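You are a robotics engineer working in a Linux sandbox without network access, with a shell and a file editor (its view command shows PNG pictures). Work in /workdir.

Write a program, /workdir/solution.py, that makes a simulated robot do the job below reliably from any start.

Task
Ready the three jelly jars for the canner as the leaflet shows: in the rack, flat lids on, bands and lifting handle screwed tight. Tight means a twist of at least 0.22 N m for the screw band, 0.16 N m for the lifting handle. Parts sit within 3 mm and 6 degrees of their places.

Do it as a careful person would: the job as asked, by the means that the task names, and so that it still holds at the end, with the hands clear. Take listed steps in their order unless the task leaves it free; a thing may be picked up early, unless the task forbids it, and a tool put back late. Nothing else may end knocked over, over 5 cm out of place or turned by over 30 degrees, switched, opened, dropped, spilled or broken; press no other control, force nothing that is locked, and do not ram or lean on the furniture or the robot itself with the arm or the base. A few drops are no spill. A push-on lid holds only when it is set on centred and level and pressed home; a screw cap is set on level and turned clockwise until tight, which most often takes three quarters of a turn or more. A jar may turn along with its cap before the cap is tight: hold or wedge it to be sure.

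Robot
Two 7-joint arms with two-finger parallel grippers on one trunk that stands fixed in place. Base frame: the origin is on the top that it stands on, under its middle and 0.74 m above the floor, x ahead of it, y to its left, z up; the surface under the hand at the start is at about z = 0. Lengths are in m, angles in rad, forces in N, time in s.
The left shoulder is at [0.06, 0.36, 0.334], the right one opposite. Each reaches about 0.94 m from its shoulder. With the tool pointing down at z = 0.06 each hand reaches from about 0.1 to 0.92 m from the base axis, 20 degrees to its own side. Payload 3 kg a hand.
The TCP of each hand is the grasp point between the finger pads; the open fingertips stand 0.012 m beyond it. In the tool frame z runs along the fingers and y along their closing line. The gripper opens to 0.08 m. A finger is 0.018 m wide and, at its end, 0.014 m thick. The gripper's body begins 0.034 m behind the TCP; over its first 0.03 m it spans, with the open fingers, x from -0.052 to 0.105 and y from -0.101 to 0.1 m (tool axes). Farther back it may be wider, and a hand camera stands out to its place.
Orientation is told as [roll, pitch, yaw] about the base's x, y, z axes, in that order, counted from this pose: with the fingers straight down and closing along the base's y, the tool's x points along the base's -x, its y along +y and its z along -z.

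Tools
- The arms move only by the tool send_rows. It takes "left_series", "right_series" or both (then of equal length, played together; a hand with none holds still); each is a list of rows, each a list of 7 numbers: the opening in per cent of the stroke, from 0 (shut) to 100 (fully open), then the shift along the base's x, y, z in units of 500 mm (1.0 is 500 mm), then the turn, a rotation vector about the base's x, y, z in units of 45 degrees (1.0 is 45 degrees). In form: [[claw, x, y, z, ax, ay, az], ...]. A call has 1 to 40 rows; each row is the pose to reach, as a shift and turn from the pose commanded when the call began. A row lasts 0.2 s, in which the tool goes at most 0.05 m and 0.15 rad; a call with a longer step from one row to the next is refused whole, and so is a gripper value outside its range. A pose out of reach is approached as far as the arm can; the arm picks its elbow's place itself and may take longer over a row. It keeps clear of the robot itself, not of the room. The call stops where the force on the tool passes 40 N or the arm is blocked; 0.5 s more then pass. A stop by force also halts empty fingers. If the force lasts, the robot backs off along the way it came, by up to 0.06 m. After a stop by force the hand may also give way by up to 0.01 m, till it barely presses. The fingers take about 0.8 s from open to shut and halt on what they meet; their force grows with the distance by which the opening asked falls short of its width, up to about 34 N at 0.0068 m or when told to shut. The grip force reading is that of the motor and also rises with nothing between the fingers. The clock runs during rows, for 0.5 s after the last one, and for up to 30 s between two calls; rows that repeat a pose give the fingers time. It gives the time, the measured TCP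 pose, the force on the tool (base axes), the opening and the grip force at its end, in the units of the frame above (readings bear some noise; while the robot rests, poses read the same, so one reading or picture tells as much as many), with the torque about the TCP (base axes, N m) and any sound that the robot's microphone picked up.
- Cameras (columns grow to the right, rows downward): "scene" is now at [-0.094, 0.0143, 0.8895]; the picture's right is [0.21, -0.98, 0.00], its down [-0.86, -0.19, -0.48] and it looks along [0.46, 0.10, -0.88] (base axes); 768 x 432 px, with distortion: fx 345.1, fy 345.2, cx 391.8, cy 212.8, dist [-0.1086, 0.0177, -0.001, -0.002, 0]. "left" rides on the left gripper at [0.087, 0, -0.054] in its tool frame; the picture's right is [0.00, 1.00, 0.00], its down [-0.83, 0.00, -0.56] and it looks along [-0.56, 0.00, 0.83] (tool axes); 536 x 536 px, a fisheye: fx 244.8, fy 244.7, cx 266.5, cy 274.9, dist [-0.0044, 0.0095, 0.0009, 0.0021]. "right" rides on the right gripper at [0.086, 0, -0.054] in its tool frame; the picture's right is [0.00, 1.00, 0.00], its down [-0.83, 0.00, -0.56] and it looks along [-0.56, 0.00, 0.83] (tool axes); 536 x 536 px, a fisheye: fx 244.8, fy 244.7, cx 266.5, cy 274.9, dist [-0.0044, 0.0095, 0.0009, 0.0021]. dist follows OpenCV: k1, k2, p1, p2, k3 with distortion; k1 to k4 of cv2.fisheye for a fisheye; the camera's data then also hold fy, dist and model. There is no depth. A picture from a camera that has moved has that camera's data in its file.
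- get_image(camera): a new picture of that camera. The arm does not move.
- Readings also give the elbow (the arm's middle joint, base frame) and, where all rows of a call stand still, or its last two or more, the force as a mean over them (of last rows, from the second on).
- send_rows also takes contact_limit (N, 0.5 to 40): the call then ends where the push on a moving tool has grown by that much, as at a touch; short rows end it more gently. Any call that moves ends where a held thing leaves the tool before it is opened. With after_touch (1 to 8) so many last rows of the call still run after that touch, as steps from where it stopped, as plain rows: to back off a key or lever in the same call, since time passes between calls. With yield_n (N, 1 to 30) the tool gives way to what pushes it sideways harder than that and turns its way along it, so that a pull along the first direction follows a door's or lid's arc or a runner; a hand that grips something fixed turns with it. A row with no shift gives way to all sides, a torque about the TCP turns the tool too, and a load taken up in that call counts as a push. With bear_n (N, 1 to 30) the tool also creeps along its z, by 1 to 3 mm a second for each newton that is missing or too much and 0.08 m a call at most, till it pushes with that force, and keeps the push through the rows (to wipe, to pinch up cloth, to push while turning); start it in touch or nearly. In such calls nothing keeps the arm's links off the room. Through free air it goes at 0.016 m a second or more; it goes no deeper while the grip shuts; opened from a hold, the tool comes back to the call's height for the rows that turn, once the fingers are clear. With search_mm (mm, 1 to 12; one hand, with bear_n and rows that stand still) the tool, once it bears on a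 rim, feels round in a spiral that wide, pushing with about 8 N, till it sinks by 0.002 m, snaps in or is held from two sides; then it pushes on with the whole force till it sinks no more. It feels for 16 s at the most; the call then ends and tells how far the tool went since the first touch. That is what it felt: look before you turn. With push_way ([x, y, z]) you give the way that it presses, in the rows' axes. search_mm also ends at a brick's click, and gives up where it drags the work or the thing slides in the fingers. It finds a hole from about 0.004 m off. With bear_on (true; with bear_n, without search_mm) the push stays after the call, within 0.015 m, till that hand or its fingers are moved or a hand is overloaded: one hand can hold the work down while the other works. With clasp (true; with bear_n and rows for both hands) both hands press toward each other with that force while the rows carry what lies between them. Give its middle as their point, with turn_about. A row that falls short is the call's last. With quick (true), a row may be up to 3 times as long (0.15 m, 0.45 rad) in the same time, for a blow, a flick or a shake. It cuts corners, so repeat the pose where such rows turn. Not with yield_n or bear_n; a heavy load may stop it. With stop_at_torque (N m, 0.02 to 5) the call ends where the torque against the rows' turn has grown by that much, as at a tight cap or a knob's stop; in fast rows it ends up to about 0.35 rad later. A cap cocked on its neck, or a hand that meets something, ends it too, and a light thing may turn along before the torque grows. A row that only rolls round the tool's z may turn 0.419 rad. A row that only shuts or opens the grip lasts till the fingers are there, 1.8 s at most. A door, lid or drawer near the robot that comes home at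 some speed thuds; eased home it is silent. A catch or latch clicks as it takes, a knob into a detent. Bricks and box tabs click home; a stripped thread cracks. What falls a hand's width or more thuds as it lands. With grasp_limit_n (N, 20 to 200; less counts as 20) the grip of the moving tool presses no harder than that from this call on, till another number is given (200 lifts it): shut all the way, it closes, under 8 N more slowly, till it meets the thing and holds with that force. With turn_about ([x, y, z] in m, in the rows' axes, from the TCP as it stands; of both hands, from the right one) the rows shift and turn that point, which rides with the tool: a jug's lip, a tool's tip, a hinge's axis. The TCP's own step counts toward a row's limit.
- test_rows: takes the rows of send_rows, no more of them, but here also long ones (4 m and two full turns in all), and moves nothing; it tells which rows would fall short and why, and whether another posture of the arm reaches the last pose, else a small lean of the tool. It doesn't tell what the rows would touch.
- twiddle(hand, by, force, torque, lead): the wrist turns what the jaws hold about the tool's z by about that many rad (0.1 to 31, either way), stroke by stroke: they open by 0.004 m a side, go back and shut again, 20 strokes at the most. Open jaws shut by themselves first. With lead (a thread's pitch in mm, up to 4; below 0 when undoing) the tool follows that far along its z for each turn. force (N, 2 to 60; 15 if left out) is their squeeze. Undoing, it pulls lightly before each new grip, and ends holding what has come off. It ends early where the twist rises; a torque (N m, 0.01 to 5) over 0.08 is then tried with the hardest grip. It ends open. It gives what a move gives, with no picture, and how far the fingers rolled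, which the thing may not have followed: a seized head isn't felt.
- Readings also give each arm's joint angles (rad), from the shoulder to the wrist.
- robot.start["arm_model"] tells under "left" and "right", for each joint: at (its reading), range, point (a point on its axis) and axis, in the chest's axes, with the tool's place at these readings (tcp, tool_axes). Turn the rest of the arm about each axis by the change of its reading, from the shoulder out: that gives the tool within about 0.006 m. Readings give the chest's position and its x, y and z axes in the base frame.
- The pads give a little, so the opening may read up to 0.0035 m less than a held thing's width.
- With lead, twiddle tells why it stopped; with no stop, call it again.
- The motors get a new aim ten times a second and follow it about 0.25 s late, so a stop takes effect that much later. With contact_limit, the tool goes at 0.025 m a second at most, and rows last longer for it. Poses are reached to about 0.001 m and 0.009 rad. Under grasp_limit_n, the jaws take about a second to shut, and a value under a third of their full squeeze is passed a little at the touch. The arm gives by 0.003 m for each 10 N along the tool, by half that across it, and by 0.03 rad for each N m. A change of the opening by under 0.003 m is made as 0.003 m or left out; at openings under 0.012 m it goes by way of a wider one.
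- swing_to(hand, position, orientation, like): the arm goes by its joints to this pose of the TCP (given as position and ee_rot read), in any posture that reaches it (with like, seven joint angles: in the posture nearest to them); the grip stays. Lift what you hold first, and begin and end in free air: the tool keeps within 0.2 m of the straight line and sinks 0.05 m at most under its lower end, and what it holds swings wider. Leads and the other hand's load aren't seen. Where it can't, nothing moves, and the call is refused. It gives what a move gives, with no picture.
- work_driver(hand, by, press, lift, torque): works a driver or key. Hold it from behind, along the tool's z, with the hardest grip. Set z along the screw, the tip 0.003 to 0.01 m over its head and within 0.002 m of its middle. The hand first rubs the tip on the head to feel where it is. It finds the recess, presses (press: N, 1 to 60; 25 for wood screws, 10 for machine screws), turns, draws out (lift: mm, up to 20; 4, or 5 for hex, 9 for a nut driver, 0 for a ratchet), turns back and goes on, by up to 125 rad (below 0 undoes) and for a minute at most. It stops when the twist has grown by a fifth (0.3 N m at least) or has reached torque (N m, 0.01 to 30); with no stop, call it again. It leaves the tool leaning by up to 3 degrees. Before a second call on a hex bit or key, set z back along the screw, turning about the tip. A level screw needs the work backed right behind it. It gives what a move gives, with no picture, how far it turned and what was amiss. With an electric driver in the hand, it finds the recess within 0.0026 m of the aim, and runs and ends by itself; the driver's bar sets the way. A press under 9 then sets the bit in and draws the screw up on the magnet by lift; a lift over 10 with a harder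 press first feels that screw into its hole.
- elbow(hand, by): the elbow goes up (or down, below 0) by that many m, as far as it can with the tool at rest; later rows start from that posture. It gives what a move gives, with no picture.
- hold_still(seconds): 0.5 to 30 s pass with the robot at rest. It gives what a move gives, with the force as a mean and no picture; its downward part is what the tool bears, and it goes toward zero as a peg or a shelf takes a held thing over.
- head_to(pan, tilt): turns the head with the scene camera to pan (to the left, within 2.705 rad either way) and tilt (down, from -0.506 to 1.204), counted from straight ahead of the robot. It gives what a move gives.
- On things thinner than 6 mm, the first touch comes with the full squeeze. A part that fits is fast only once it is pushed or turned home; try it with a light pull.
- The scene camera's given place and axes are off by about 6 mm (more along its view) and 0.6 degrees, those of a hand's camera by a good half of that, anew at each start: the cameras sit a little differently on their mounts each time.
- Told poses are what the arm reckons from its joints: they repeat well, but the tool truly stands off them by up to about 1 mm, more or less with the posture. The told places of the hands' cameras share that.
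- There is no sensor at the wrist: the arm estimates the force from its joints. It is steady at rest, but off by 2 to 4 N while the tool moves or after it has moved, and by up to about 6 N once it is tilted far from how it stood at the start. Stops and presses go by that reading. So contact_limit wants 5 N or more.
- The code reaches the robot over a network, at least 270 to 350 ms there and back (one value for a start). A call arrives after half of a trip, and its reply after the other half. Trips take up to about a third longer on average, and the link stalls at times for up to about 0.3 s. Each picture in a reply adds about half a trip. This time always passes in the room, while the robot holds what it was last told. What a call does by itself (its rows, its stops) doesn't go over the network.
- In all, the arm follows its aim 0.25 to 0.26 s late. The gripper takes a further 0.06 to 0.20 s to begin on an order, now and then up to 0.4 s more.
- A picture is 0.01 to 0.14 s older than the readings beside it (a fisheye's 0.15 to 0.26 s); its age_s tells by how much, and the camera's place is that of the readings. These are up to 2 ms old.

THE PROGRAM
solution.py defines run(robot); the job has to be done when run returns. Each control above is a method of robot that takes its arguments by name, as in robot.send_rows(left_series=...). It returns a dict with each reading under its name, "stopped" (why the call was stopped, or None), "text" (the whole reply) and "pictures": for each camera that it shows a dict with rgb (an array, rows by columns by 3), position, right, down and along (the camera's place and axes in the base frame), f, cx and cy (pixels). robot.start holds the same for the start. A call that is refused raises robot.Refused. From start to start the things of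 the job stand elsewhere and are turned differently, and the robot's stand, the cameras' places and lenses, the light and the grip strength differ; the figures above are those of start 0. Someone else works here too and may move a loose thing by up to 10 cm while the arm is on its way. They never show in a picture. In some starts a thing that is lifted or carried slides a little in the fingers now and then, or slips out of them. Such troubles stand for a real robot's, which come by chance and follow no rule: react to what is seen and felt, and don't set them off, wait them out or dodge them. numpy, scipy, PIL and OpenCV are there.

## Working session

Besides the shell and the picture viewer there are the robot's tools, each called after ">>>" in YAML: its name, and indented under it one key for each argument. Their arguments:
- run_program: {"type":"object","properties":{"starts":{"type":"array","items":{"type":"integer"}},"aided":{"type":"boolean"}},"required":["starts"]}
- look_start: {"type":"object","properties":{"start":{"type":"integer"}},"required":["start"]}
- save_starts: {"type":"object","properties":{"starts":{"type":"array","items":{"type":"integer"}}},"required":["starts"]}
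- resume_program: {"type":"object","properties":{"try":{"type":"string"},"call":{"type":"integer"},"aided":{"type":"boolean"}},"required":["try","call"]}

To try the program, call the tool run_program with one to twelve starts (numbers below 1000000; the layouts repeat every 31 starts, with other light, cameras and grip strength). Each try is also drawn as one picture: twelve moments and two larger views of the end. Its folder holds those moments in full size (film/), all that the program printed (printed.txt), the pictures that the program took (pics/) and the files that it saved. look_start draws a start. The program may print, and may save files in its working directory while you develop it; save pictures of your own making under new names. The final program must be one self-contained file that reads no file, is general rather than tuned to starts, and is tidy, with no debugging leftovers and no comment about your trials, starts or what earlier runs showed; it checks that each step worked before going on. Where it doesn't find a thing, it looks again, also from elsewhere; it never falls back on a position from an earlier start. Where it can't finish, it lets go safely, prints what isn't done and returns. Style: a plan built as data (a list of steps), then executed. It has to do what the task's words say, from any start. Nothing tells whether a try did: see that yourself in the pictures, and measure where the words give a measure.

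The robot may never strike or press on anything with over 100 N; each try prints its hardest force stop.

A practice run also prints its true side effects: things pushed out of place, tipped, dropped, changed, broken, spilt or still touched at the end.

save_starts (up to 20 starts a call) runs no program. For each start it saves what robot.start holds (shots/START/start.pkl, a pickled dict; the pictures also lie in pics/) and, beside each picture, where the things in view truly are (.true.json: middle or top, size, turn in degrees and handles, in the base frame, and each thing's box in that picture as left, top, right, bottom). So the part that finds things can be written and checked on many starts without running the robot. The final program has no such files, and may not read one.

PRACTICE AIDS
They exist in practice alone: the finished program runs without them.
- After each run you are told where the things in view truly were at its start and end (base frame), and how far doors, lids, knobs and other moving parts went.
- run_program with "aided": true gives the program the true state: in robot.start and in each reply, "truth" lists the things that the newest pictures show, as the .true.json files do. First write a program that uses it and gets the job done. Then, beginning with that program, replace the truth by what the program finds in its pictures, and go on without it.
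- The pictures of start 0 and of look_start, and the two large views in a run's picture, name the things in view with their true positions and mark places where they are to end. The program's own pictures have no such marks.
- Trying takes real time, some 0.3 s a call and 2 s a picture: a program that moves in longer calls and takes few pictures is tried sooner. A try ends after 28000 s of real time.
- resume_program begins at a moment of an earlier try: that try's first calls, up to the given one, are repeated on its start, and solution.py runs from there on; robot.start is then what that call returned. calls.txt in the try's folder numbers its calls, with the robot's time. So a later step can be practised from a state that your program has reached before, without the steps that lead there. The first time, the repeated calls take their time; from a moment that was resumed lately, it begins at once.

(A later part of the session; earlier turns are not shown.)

```bash
cd /workdir; wc -l dev/src/*; cat dev/src/00_head* dev/src/05_const* dev/src/10_geometry* dev/src/20_arm*
```

```text
    10 dev/src/00_head.py
    10 dev/src/05_const.py
   141 dev/src/10_geometry.py
   130 dev/src/20_arm.py
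   140 dev/src/30_camera.py
   148 dev/src/32_fit.py
    99 dev/src/34_rack.py
    98 dev/src/35_table.py
   233 dev/src/36_things.py
   262 dev/src/40_world.py
   317 dev/src/50_hand.py
   450 dev/src/60_job.py
    38 dev/src/devlog.py
  2076 total
"""Ready three jelly jars for the canner: into the rack, lids on, bands and lifting handle tight."""

from collections import namedtuple
from functools import cached_property

import cv2
import numpy as np
from scipy.optimize import least_squares
from scipy.spatial.transform import Rotation

# --------------------------------------------------------------------------- sizes (m)

STROKE = 0.08
ROW_SHIFT, ROW_TURN = 0.5, np.pi / 4.0
FELT_CHROMA = (-0.08, -0.33)
RACK_RADIUS, RACK_FLOOR, CUP_SPREAD, CUP_RIM, HOLE_SPREAD = 0.086, 0.003, 0.0522, 0.026, 0.0161
BOARD_TOP, PEDESTAL_TOP = 0.012, 0.027
CARRY_HEIGHT = 0.085
TWIST = 0.3

# --------------------------------------------------------------------------- geometry

X, Y, Z = np.eye(3)
TOOL_DOWN = np.diag([-1.0, 1.0, -1.0])


def unit(v):
    v = np.asarray(v, float)
    return v / (np.linalg.norm(v, axis=-1, keepdims=True) + 1e-12)


def angle_between(a, b):
    return np.arccos(np.clip(np.sum(unit(a) * unit(b), -1), -1.0, 1.0))


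def frame(position=(0.0, 0.0, 0.0), axes=np.eye(3)):
    """Homogeneous transform(s) from a position and a matrix whose columns are the axes."""
    position, axes = np.asarray(position, float), np.asarray(axes, float)
    out = np.zeros(np.broadcast_shapes(position.shape[:-1], axes.shape[:-2]) + (4, 4))
    out[..., :3, :3], out[..., :3, 3], out[..., 3, 3] = axes, position, 1.0
    return out


def inverse(pose):
    back = np.swapaxes(pose[..., :3, :3], -1, -2)
    return frame(-(back @ pose[..., :3, 3:])[..., 0], back)


def carry(pose, points):
    """Points (n, 3) of a frame, or of a stack of frames, in the parent frame."""
    return np.asarray(points, float) @ np.swapaxes(pose[..., :3, :3], -1, -2) + pose[..., None, :3, 3]


def spin(axis, angle, through=(0.0, 0.0, 0.0)):
    """Transform(s) that turn by angle about the line through a point along a unit axis."""
    x, y, z = axis
    cross = np.array([[0.0, -z, y], [z, 0.0, -x], [-y, x, 0.0]])
    angle = np.asarray(angle, float)[..., None, None]
    axes = np.eye(3) + np.sin(angle) * cross + (1.0 - np.cos(angle)) * (cross @ cross)
    through = np.asarray(through, float)
    return frame(through - axes @ through, axes)


def shifted(pose, by):
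    return frame(by) @ pose


def level_pose(x, y, yaw):
    return shifted(spin(Z, yaw), (x, y, 0.0))


def along(position, axis):
    """The frame at a position whose z is the given axis, turned as little as possible."""
    axis = unit(axis)
    hinge = np.cross(Z, axis)
    hinge = unit(hinge) if np.linalg.norm(hinge) > 1e-9 else X
    return shifted(spin(hinge, angle_between(Z, axis)), position)


def facing(pose, y):
    """The same place and z axis, with the y axis as near as may be to the given direction."""
    x = np.cross(y, pose[:3, 2])
    x = unit(x) if np.linalg.norm(x) > 1e-6 else pose[:3, 0]
    return frame(pose[:3, 3], np.stack([x, np.cross(pose[:3, 2], x), pose[:3, 2]], -1))


def backed(poses, by):
    """Tool pose(s) drawn back along the fingers."""
    return poses @ frame(-by * Z)


def tilt_of(poses):
    return angle_between(poses[..., :3, 2], Z)


def twist(start, goal):
    """Shift and rotation vector, in the parent's axes, that lead from one pose to another."""
    return goal[:3, 3] - start[:3, 3], Rotation.from_matrix(goal[:3, :3] @ start[:3, :3].T).as_rotvec()


def nudge(change):
    """The transform of six numbers: a shift and a rotation vector."""
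    return frame(change[:3], Rotation.from_rotvec(change[3:]).as_matrix())


def ring(radius, height, count):
    angle = np.linspace(0.0, 2.0 * np.pi, count, endpoint=False)
    return np.stack([radius * np.cos(angle), radius * np.sin(angle), np.full(count, height)], -1)


def circle(count):
    return np.linspace(-np.pi, np.pi, count, endpoint=False)


def grid(*axes):
    return np.stack(np.meshgrid(*axes, indexing="ij"), -1).reshape(-1, len(axes))


class Solid:
    """A box (three half sizes) or a cylinder along z (radius and half height), with rounded edges."""

    def __init__(self, pose, half, rounding=0.0):
        self.pose, self.half, self.rounding = pose, np.asarray(half, float), rounding
        self.bound = np.linalg.norm(self.half) + rounding

    def distance(self, points):
        local = np.abs((points - self.pose[:3, 3]) @ self.pose[:3, :3])
        if len(self.half) == 2:
            local = np.stack([np.hypot(local[..., 0], local[..., 1]), local[..., 2]], -1)
        local = local - self.half
        outside = np.sqrt(np.sum(np.maximum(local, 0.0) ** 2, -1))
        return outside + np.minimum(local.max(-1), 0.0) - self.rounding


def block(low, high):
    low, high = np.asarray(low, float), np.asarray(high, float)
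    return Solid(frame((low + high) / 2.0), (high - low) / 2.0)


def capsule(a, b, radius):
    return Solid(along((a + b) / 2.0, b - a), (0.0, np.linalg.norm(b - a) / 2.0), radius)


def swollen(solids, by):
    return [Solid(solid.pose, solid.half, solid.rounding + by) for solid in solids]


def clearance(points, solids, radii=0.0, most=0.08):
    """Least distance (up to most) of each set of balls, points[..., ball, xyz], from the solids."""
    least = np.full(points.shape[:-2], most)
    if least.size:
        flat = points.reshape(-1, 3)
        low, high = flat.min(0), flat.max(0)
        reach = most + np.max(radii)
        for solid in solids:
            centre = solid.pose[:3, 3]
            if np.linalg.norm(centre - np.clip(centre, low, high)) < solid.bound + reach:
                least = np.minimum(least, (solid.distance(points) - radii).min(-1))
    return least


# --------------------------------------------------------------------------- the arm's model

def turn_between(axis, a, b):
    """Angle about a unit axis that takes the vector(s) a to b."""
    return np.arctan2(np.cross(a, b) @ axis, np.sum(a * b, -1) - (a @ axis) * (b @ axis))


def two_turns(outer, inner, a, b):
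    """Both angle pairs about two square axes, inner first, that take a to b (nan where none does)."""
    on_outer, on_inner = b @ outer, a @ inner
    rest = np.sum(a * a, -1) - on_outer ** 2 - on_inner ** 2
    side = np.sqrt(np.where(rest >= 0.0, rest, np.nan)) * np.array([[1.0], [-1.0]])
    middle = on_outer[:, None] * outer + on_inner[:, None] * inner + side[..., None] * np.cross(outer, inner)
    return turn_between(outer, middle, b).ravel(), turn_between(inner, a, middle).ravel()


def hand_points(opening):
    """Points on the fingers and on the gripper's body with its camera (tool frame), and a margin for each."""
    fingers = [(x, side * (opening / 2.0 + out), z)
               for z, thick in ((0.012, 0.014), (0.0, 0.015), (-0.012, 0.02), (-0.024, 0.027))
               for x in (-0.009, 0.0, 0.009) for out in (0.0, thick) for side in (-1.0, 1.0)]
    across = np.linspace(-0.1, 0.1, 11)
    body = np.vstack([grid((-0.028, 0.0, 0.028), across, (-0.036,)), grid((-0.031, 0.031), across, (-0.065, -0.1)),
                      grid((-0.051,), (-0.025, 0.0, 0.025), (-0.048, -0.07, -0.095)),
                      grid((0.055, 0.08, 0.103), (-0.018, 0.0, 0.018), (-0.036, -0.08))])
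    return np.vstack([fingers, body]), np.repeat([0.0, 0.004], [len(fingers), len(body)])


class Chain:
    """Kinematics of one arm, with balls that cover its links."""

    def __init__(self, model, chest):
        axis, point = unit(model["axis"]), np.array(model["point"]) + chest
        tool = frame(np.array(model["tcp"]) + chest, Rotation.from_matrix(np.transpose(model["tool_axes"])).as_matrix())
        for j in range(6, -1, -1):
            back = spin(axis[j], -model["at"][j], point[j])
            axis[j + 1:], point[j + 1:], tool = axis[j + 1:] @ back[:3, :3].T, carry(back, point[j + 1:]), back @ tool
        self.axis, self.point, self.tool = axis, point, tool
        self.low, self.high = np.array(model["range"]).T
        self.shoulder, upper, elbow, self.wrist = point[0], point[2], point[3], point[5]
        fore = self.wrist + axis[4] * ((elbow - self.wrist) @ axis[4])
        flange, palm = carry(tool, [(0.0, 0.0, -0.27), (0.0, 0.0, -0.12)])
        self.bones = [(2, (self.shoulder + upper) / 2.0, upper, 0.065),
                      (3, elbow - 0.06 * axis[3], elbow + 0.06 * axis[3], 0.065),
                      (4, fore + 0.15 * (self.wrist - fore), fore + 0.75 * (self.wrist - fore), 0.065),
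                      (4, self.wrist - 0.07 * axis[5], self.wrist + 0.07 * axis[5], 0.055),
                      (6, flange, palm, 0.047)]
        self.radii = np.repeat([bone[3] for bone in self.bones], 4)

    def links(self, q):
        poses = [spin(self.axis[0], q[..., 0], self.point[0])]
        for j in range(1, 7):
            poses.append(poses[-1] @ spin(self.axis[j], q[..., j], self.point[j]))
        return poses

    def place(self, q):
        """Tool pose(s) and the centres of the links' balls at the joint angles q."""
        links = self.links(q)
        balls = [carry(links[j], np.linspace(a, b, 4)) for j, a, b, _ in self.bones]
        return links[6] @ self.tool, np.concatenate(balls, -2)

    def column(self):
        """The fixed foot and the shoulder."""
        foot = self.shoulder * (1.0, 1.0, 0.0)
        return [block(foot + (-0.15, -0.09, 0.0), foot + (0.0, 0.09, 0.13)),
                Solid(frame(foot), (0.07, 0.2)),
                capsule(foot + 0.26 * Z, self.shoulder, 0.1)]

    def solids(self, q):
        """The whole arm as an obstacle."""
        tool, balls = self.place(q)
        limbs = [capsule(balls[4 * i], balls[4 * i + 3], bone[3]) for i, bone in enumerate(self.bones)]
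        hand = [Solid(tool @ frame((0.0, 0.0, -0.045)), (0.032, 0.1, 0.057)),
                Solid(tool @ frame((0.026, 0.0, -0.065)), (0.08, 0.025, 0.032))]
        return self.column() + limbs + hand

    def margin(self, q):
        return np.minimum(q - self.low, self.high - q).min(-1)

    def slopes(self, q):
        """Tool pose(s), and how the tool shifts and turns with each joint."""
        links = np.stack(self.links(q), -3)
        tool, turned = links[..., 6, :, :] @ self.tool, links[..., :3, :3]
        axes, pivots = (turned @ self.axis[..., None])[..., 0], (turned @ self.point[..., None])[..., 0]
        levers = tool[..., None, :3, 3] - pivots - links[..., :3, 3]
        return tool, np.swapaxes(np.concatenate([np.cross(axes, levers), axes], -1), -1, -2)

    def agility(self, q):
        """Near zero in postures from which the tool cannot move every way."""
        return np.linalg.svd(self.slopes(q)[1], compute_uv=False)[..., -1]

    def follow(self, q, pose):
        """The posture in which rows leave the arm at a nearby pose, moving its joints least; None if out of reach."""
        start = q
        for _ in range(6):
            tool, slopes = self.slopes(q)
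            miss = np.concatenate(twist(tool, pose))
            if np.linalg.norm(miss) < 0.001:
                return q if np.linalg.norm(q - start) < 0.8 else None
            q = q + np.linalg.pinv(slopes, 0.005) @ miss
        return None

    def postures(self, poses, last=None):
        """All postures that reach the poses, for a set of angles of the last joint: (pose index, q)."""
        axis, point = self.axis, self.point
        if last is None:
            last = np.linspace(self.low[6] + 0.12, self.high[6] - 0.12, 48)
        last = np.broadcast_to(last, (len(poses), np.shape(last)[-1]))
        index, q7 = np.repeat(np.arange(len(poses)), last.shape[1]), last.ravel()
        sixth = (poses @ inverse(self.tool))[index] @ spin(axis[6], -q7, point[6])
        shoulder = carry(inverse(sixth), [self.shoulder])[:, 0] - self.wrist
        upper, fore = self.shoulder - point[3], self.wrist - point[3]
        cosine = (upper @ upper + fore @ fore - np.sum(shoulder ** 2, -1)) / (
            2.0 * np.linalg.norm(upper) * np.linalg.norm(fore))
        q4 = turn_between(axis[3], fore, upper) - np.arccos(np.where(np.abs(cosine) < 1.0, cosine, np.nan))
        q4 = np.mod(q4, 2.0 * np.pi)
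        keep = (q4 > self.low[3]) & (q4 < self.high[3])
        index, q4, q7, sixth, shoulder = index[keep], q4[keep], q7[keep], sixth[keep], shoulder[keep]
        bent = carry(spin(axis[3], -q4, point[3]), [self.shoulder])[:, 0] - self.wrist
        q5, q6 = two_turns(axis[4], axis[5], shoulder, bent)
        index, q4, q7, sixth = np.tile(index, 2), np.tile(q4, 2), np.tile(q7, 2), np.tile(sixth, (2, 1, 1))
        third = (sixth @ spin(axis[5], -q6) @ spin(axis[4], -q5) @ spin(axis[3], -q4))[:, :3, :3]
        q1, q2 = two_turns(axis[0], axis[1], np.tile(axis[2], (len(third), 1)), third @ axis[2])
        rest = (spin(axis[1], -q2) @ spin(axis[0], -q1))[:, :3, :3] @ np.tile(third, (2, 1, 1))
        q3 = turn_between(axis[2], axis[1], rest @ axis[1])
        q = np.stack([q1, q2, q3, *(np.tile(v, 2) for v in (q4, q5, q6, q7))], -1)
        keep = self.margin(q) > 0.0
        return np.tile(index, 2)[keep], q[keep]
```

```bash
cd /workdir; cat dev/src/50_hand*
```

```text
# --------------------------------------------------------------------------- one arm at work

Move = namedtuple("Move", "cost hand way q opening grip", defaults=[None])

ROLL_STEP = 0.2


def lifted(poses, points):
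    """Pose(s) raised, if need be, till the given points of the tool frame are at carrying height."""
    short = CARRY_HEIGHT - carry(poses, points)[..., 2].min(-1)
    return shifted(poses, np.maximum(short, 0.0)[..., None] * Z)


def find_path(start, goal, advance):
    """Grows a tree from each end till they meet. advance(a, b) tells how far the straight way is clear."""
    chance, trees = np.random.default_rng(0), ([[start]], [[goal]])
    for tries in range(400):
        spread = 0.25 + tries / 500.0 if tries else 0.0
        target = start + chance.random() * (goal - start) + spread * chance.normal(size=len(start))
        for tree in trees[::(-1) ** tries]:
            branch = min(tree, key=lambda branch: np.linalg.norm(branch[-1] - target))
            target = advance(branch[-1], target)
            tree.append(branch + [target])
        if trees[0][-1][-1] is trees[1][-1][-1]:
            path, ahead = [start], trees[0][-1][1:] + trees[1][-1][-2::-1]
            while ahead:
                last = next((k for k in range(len(ahead) - 1, 0, -1) if advance(path[-1], ahead[k]) is ahead[k]), 0)
                path, ahead = path + [ahead[last]], ahead[last + 1:]
            return path[1:]
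    return None


class Hand:
    """Moves one arm clear of everything known, and keeps its last readings."""

    def __init__(self, robot, side, world):
        self.robot, self.side, self.world = robot, side, world
        self.chain = Chain(robot.start["arm_model"][side], np.array(robot.start["chest position"]))
        self.other = None
        self.opening = STROKE
        self.held, self.held_width = None, 0.0
        self.grip = self.sighted_grip = None
        self.read(robot.start)
        self.rest, self.parked = self.q, False
        self.mount = inverse(self.pose) @ camera_pose(robot.start["pictures"][side])
        self.felt, self.calibrated = None, False
        self.refused = []

    def read(self, reply):
        side = self.side
        axes = Rotation.from_euler("xyz", reply[side + "_ee_rot"]).as_matrix() @ TOOL_DOWN
        self.pose = frame(reply[side + "_position"], axes)
        self.q = np.array(reply[side + "_joint angles"], float)
        self.width = reply[side + "_grip_width"]
        self.stopped, self.clock = reply["stopped"], reply["clock"]
        log_reply(side, reply)  # dev

    def command(self, control, **arguments):
        """Calls the robot, and notices if what the hand held is gone."""
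        self.read(control(**arguments))
        self.parked = False
        if self.held and self.width < self.held_width - 0.008:
            name, self.held = self.held.kind.name, None
            raise Trouble(f"the {name} is no longer between the fingers")

    def outline(self):
        """Points of the gripper and of what it holds, in the tool frame."""
        points = hand_points(max(self.width, self.opening))[0]
        return np.vstack([points, carry(self.grip, self.held.kind.points())]) if self.held else points

    # ---- planning

    def surroundings(self, without=()):
        return self.world.solids(without) + swollen(self.other.chain.solids(self.other.rest), 0.015)

    def column(self):
        return swollen(self.chain.column(), 0.028)

    def arm_gap(self, q, solids):
        """The room that the links have, beyond the distance that the robot keeps from itself."""
        balls, radii = self.chain.place(q)[1], self.chain.radii
        others = solids + swollen(self.other.chain.solids(self.other.rest), 0.036)
        return np.minimum(clearance(balls, others, radii), clearance(balls[..., 8:, :], self.column(), radii[8:] + 0.008))

    def tightness(self, poses, opening, without=(), slack=0.0):
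        """A cost for how near the gripper comes to things at each pose; infinite where it may touch them."""
        points, margins = hand_points(opening)
        points, ground = carry(poses, points), self.world.ground()
        low = clearance(points, ground, margins, 0.005) + slack
        cost = np.where(low > 0.0004, 2.0 * (1.0 - ramp(low, 0.0, 0.005)) ** 2, np.inf)
        others = self.surroundings(without)[len(ground):] + self.column()
        near = clearance(points[low > 0.0004], others, margins, 0.015) + slack
        cost[low > 0.0004] += np.where(near > 0.0015, 5.0 * (1.0 - ramp(near, 0.0, 0.015)) ** 2, np.inf)
        return cost

    def rank(self, poses, costs, solids, last=None):
        """The poses in reach, best first, each with its best posture: (cost, pose index, q)."""
        index, q = self.chain.postures(poses, last)
        margin = self.chain.margin(q)
        index, q, margin = index[margin > 0.1], q[margin > 0.1], margin[margin > 0.1]
        cost = (costs[index] + 8.0 * np.maximum(0.4 - margin, 0.0) + 0.5 * np.abs(q[:, 2]) + 0.4 * np.abs(q[:, 4])
                + np.abs(q - self.q) @ (0.3, 0.3, 0.3, 0.3, 0.2, 0.2, 0.1))
        for refused in self.refused:
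            cost += 20.0 * (np.linalg.norm((q - refused)[:, :6], axis=1) < 0.4)
        best = np.argsort(cost)[:2500]
        index, q, gap = index[best], q[best], self.arm_gap(q[best], solids)
        cost = cost[best] + 30.0 * np.maximum(0.05 - gap, 0.0) + 50.0 * np.maximum(0.11 - self.chain.agility(q), 0.0)
        cost[gap < 0.005] = np.inf
        order = np.argsort(cost)
        first = order[np.sort(np.unique(index[order], return_index=True)[1])]
        return [(cost[k], index[k], q[k]) for k in first if np.isfinite(cost[k])]

    def follow(self, q, poses, solids):
        """The postures in which rows take the tool on through the poses, as far as the arm can go."""
        postures = []
        for pose in poses:
            q = self.chain.follow(q, pose)
            if q is None or self.chain.margin(q) < 0.06 or self.chain.agility(q) < 0.05:
                break
            if self.arm_gap(q[None], solids)[0] < 0.0:
                break
            postures.append(q)
        return postures

    def rolled(self, q, pose, sense, solids):
        """The postures through which the upright tool can turn clockwise (sense 1) or the other way (-1)."""
        return self.follow(q, spin(Z, -sense * ROLL_STEP * np.arange(1, 28), pose[:3, 3]) @ pose, solids)[:-1]

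    def plan(self, goals, costs, way_of, opening, without=()):
        """The best Move that takes the tool along the way to one of the goals and off again, or None."""
        costs = costs + self.tightness(goals, opening, without)
        best = np.argsort(costs)[:300]
        best = best[np.isfinite(costs[best])]
        if not len(best):
            return None
        ways, solids = np.stack(way_of(goals[best]), 1), self.surroundings(without)
        costs = costs[best] + 0.5 * self.tightness(ways, opening, without).max(1)
        for cost, k, q in self.rank(ways[:, 0], costs, solids)[:12]:
            if len(self.follow(q, ways[k], solids)) == len(ways[k]):
                return Move(cost, self, ways[k], q, opening)
        return None

    def spare_room(self, q, solids):
        """For each posture, what is left beyond the margins at the hand, under it, at the links and at the joints."""
        points = carry(self.chain.place(q)[0], self.outline())
        return np.stack([clearance(points, solids) - 0.02, clearance(points, [TRAVEL_FLOOR] + self.column()),
                         self.arm_gap(q, solids) - 0.01, 0.1 * (self.chain.margin(q) - 0.12)], -1)

    def route(self, goal):
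        """Postures that lead from here to the goal, keeping the margins as far as both ends do; None if none do."""
        solids = self.surroundings()
        least = np.minimum(self.spare_room(np.array([self.q, goal]), solids).min(0), 0.0) - 0.003

        def advance(a, b):
            q = np.linspace(a, b, int(np.abs(b - a).max() / 0.06) + 3)
            clear = (self.spare_room(q, solids) > least).all(-1)
            return b if clear.all() else q[int(0.7 * np.argmin(clear))]

        return find_path(self.q, goal, advance)

    # ---- moving

    def swing(self, pose, q):
        self.command(self.robot.swing_to, hand=self.side, position=pose[:3, 3].tolist(), like=q.tolist(),
                     orientation=Rotation.from_matrix(pose[:3, :3] @ TOOL_DOWN).as_euler("xyz").tolist())
        self.expect(pose, 0.01)

    def travel(self, pose, q):
        """Goes through free air to a pose in the given posture; tells whether there was a way."""
        route = self.route(q)
        log("route", self.side, pose[:3, 3], q.round(2), route and len(route))  # dev
        try:
            for leg in route or ():
                for via in np.linspace(self.q, leg, int(np.abs(leg - self.q)[:6].max() / 1.4) + 2)[1:]:
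                    self.swing(pose if np.allclose(via, q) else self.chain.place(via)[0], via)
        except self.robot.Refused:
            log("REFUSED", self.q.round(2), via.round(2))  # dev
            route = None
            self.leave_column()
        if route is None:
            self.refused.append(q)
        return route is not None

    def leave_column(self):
        """The robot starts no swing close by its own parts, so the hand goes forward from there."""
        points, ahead = self.outline(), shifted(self.pose, 0.03 * X + 0.01 * Z)
        near = clearance(carry(self.pose, points), self.column() + self.other.column()) < 0.02
        if near and clearance(carry(ahead, points), self.world.solids()) > 0.01:
            self.glide(ahead, tolerance=0.03)

    def expect(self, pose, tolerance):
        shift, turn = twist(self.pose, pose)
        if self.stopped or np.linalg.norm(shift) > tolerance or np.linalg.norm(turn) > 0.06:
            raise Trouble(f"the {self.side} hand did not get where it was sent ({self.stopped or 'it fell short'})")

    def go_to_best(self, poses, costs, gap=0.02):
        """Travels to the best of the poses that is clear and in reach; tells whether there was one."""
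        solids = self.surroundings()
        clear = clearance(carry(poses, self.outline()), swollen(solids, gap) + self.column()) > 0.0
        poses = poses[clear]
        return any(self.travel(poses[k], q) for _, k, q in self.rank(poses, costs[clear], solids)[:5])

    def send(self, shifts, turns=None, **options):
        """Sends rows, given as shifts and rotation vectors from the present pose."""
        turns = np.zeros_like(shifts) if turns is None else turns
        claw = np.full((len(shifts), 1), 100.0 * self.opening / STROKE)
        rows = np.hstack([claw, shifts / ROW_SHIFT, turns / ROW_TURN])
        self.command(self.robot.send_rows, **{self.side + "_series": rows.tolist()}, **options)

    def glide(self, pose, pace=0.03, tolerance=0.004, **options):
        """Moves the tool straight to a pose, by at most pace metres a row."""
        shift, turn = twist(self.pose, pose)
        count = min(int(max(np.linalg.norm(shift) / pace, np.linalg.norm(turn) / 0.12)) + 1, 39)
        shares = np.append(np.arange(1, count + 1) / count, 1.0)[:, None]
        self.send(shares * shift, shares * turn, **options)
        self.expect(pose, tolerance)

    def reach(self, pose):
        """Goes slowly into a grasp; a touch just short of it is near enough."""
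        try:
            self.glide(pose, 0.005, contact_limit=12.0)
        except Trouble:
            if np.linalg.norm(twist(self.pose, pose)[0]) > 0.003:
                raise
            self.glide(backed(self.pose, 0.002))

    def rise(self, by=0.0):
        """Goes straight up by that much, and in any case to carrying height."""
        self.glide(lifted(shifted(self.pose, by * Z), self.outline()), 0.025, 0.02)

    def roll(self, by, pace, **options):
        """Turns the upright tool clockwise as seen from above, or back if by is below zero; tells how far it went."""
        before, count, sense = self.pose, int(abs(by) / pace) + 1, np.sign(by)
        self.send(np.zeros((count, 3)), np.outer(np.arange(1, count + 1) / count, -by * Z), **options)
        return sense * (np.mod(turn_between(-sense * Z, before[:3, 0], self.pose[:3, 0]) + 0.3, 2.0 * np.pi) - 0.3)

    def room_to_roll(self, sense):
        return ROLL_STEP * len(self.rolled(self.q, self.pose, sense, self.world.room()))

    def bear(self, force, gap=0.0, **options):
        """Creeps down across a gap till the tool presses with that force."""
        self.send(np.zeros((int(gap / 0.0016) + 5, 3)), bear_n=force, push_way=[0.0, 0.0, -1.0], **options)

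    def set_fingers(self, opening):
        if opening != self.opening:
            self.opening = opening
            self.send(np.zeros((2, 3)))

    def shut_on(self, kind, tool):
        """Closes the fingers and checks by their opening that they hold the thing."""
        self.set_fingers(0.0)
        if not -0.006 < self.width - kind.width(tool) < 0.003:
            self.set_fingers(min(self.width + 0.014, STROKE))
            raise Trouble(f"the fingers did not close on the {kind.name}")

    def let_go(self):
        """Opens a little and draws the fingers off."""
        self.held = None
        self.set_fingers(min(self.width + 0.014, STROKE))
        self.glide(backed(self.pose, 0.04), 0.02, 0.02)

    # ---- looking

    def look(self):
        picture = self.robot.get_image(camera=self.side)["pictures"][self.side]
        keep_picture(self, picture)  # dev
        return View(picture, self.pose @ self.mount, self.pose, self.width, self.felt)

    def look_from(self, target, distance, heading, lean=0.0, leeway=0.8):
        """A picture of a point, along about the given heading; none if there is no such place."""
        headings, leans = heading + np.linspace(-leeway, leeway, 9), np.radians([-15.0, 0.0, 15.0, 30.0])
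        sight = self.mount[:3, 3] + distance * self.mount[:3, 2]
        poses = frame(target) @ spin(Z, headings)[:, None] @ spin(Y, leans) @ frame(axes=TOOL_DOWN) @ frame(-sight)
        costs = 1.5 * np.abs(headings - heading)[:, None] + 4.0 * np.abs(leans - lean)
        return [self.look()] if self.go_to_best(poses.reshape(-1, 4, 4), costs.ravel()) else []

    def sight_held(self, view, grips):
        """The held thing's pose in the tool frame as the camera sees it, and how well that fits."""
        kind, axes = self.held.kind, self.pose[:3, :3].T
        tips = lambda pose: (axes[1], np.cross(axes[1], pose[:3, 2])) if kind in (LID, BAND) else (axes[1],)
        pose, score = best_fit([view], kind, self.pose @ grips, motions=lambda pose: free_motions(pose, axes, tips(pose)))
        return inverse(self.pose) @ pose, score

    def hold(self, thing, grip):
        """Notes how a thing sits in the fingers, and how it looks there."""
        self.held, self.held_width, self.grip = thing, self.width, grip
        self.sighted_grip, score = self.sight_held(self.look(), [grip])
        log("     hold", describe(grip), "sighted", describe(self.sighted_grip), "%.2f" % score)  # dev
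        check(thing.kind.name + " by touch", self.pose @ self.grip, self.pose)  # dev
        if score < 0.7 * thing.kind.least_fit:
            self.sighted_grip = grip

    def follow_slip(self, view):
        """Sees whether the held thing has slid in the fingers, and leaves it out of the view. Tells if it shows."""
        kind, down = self.held.kind, -self.pose[2, :3]
        stays = agreement([view], kind, self.pose @ self.sighted_grip)
        sighted, score = self.sight_held(view, [shifted(spin(Y, np.radians(pitch)) @ self.sighted_grip, sag * down)
                                                for pitch in (0.0, -9.0, 9.0) for sag in (0.0, 0.007)])
        log("     grip", kind.name, "was", describe(self.sighted_grip), "%.2f" % stays, "now", describe(sighted), "%.2f" % score)  # dev
        check(kind.name + " by touch", self.pose @ self.grip, self.pose)  # dev
        if score > max(stays + 0.2, 0.7 * kind.least_fit):
            slid = facing(sighted, Y) @ inverse(facing(self.sighted_grip, Y))
            self.grip, self.sighted_grip = slid @ self.grip, sighted
            check(kind.name + " after SLIP", self.pose @ self.grip, self.pose)  # dev
        view.cover(carry(self.pose @ self.grip, kind.points()))
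        return score > 0.7 * kind.least_fit

    def park(self):
        """Waits out at its own side, with the hand high."""
        if not self.parked:
            out = np.sign(self.chain.shoulder[1])
            spots = grid((0.36, 0.44), out * np.array([0.56, 0.48, 0.4, 0.32, 0.24]), (0.34,))
            poses = frame(spots, TOOL_DOWN)[:, None] @ spin(Z, np.radians([-90.0, 0.0, 90.0]))
            self.go_to_best(poses.reshape(-1, 4, 4), np.repeat(-12.0 * np.abs(spots[:, 1]), 3), gap=0.04)
            self.rest, self.parked = self.q, True
```

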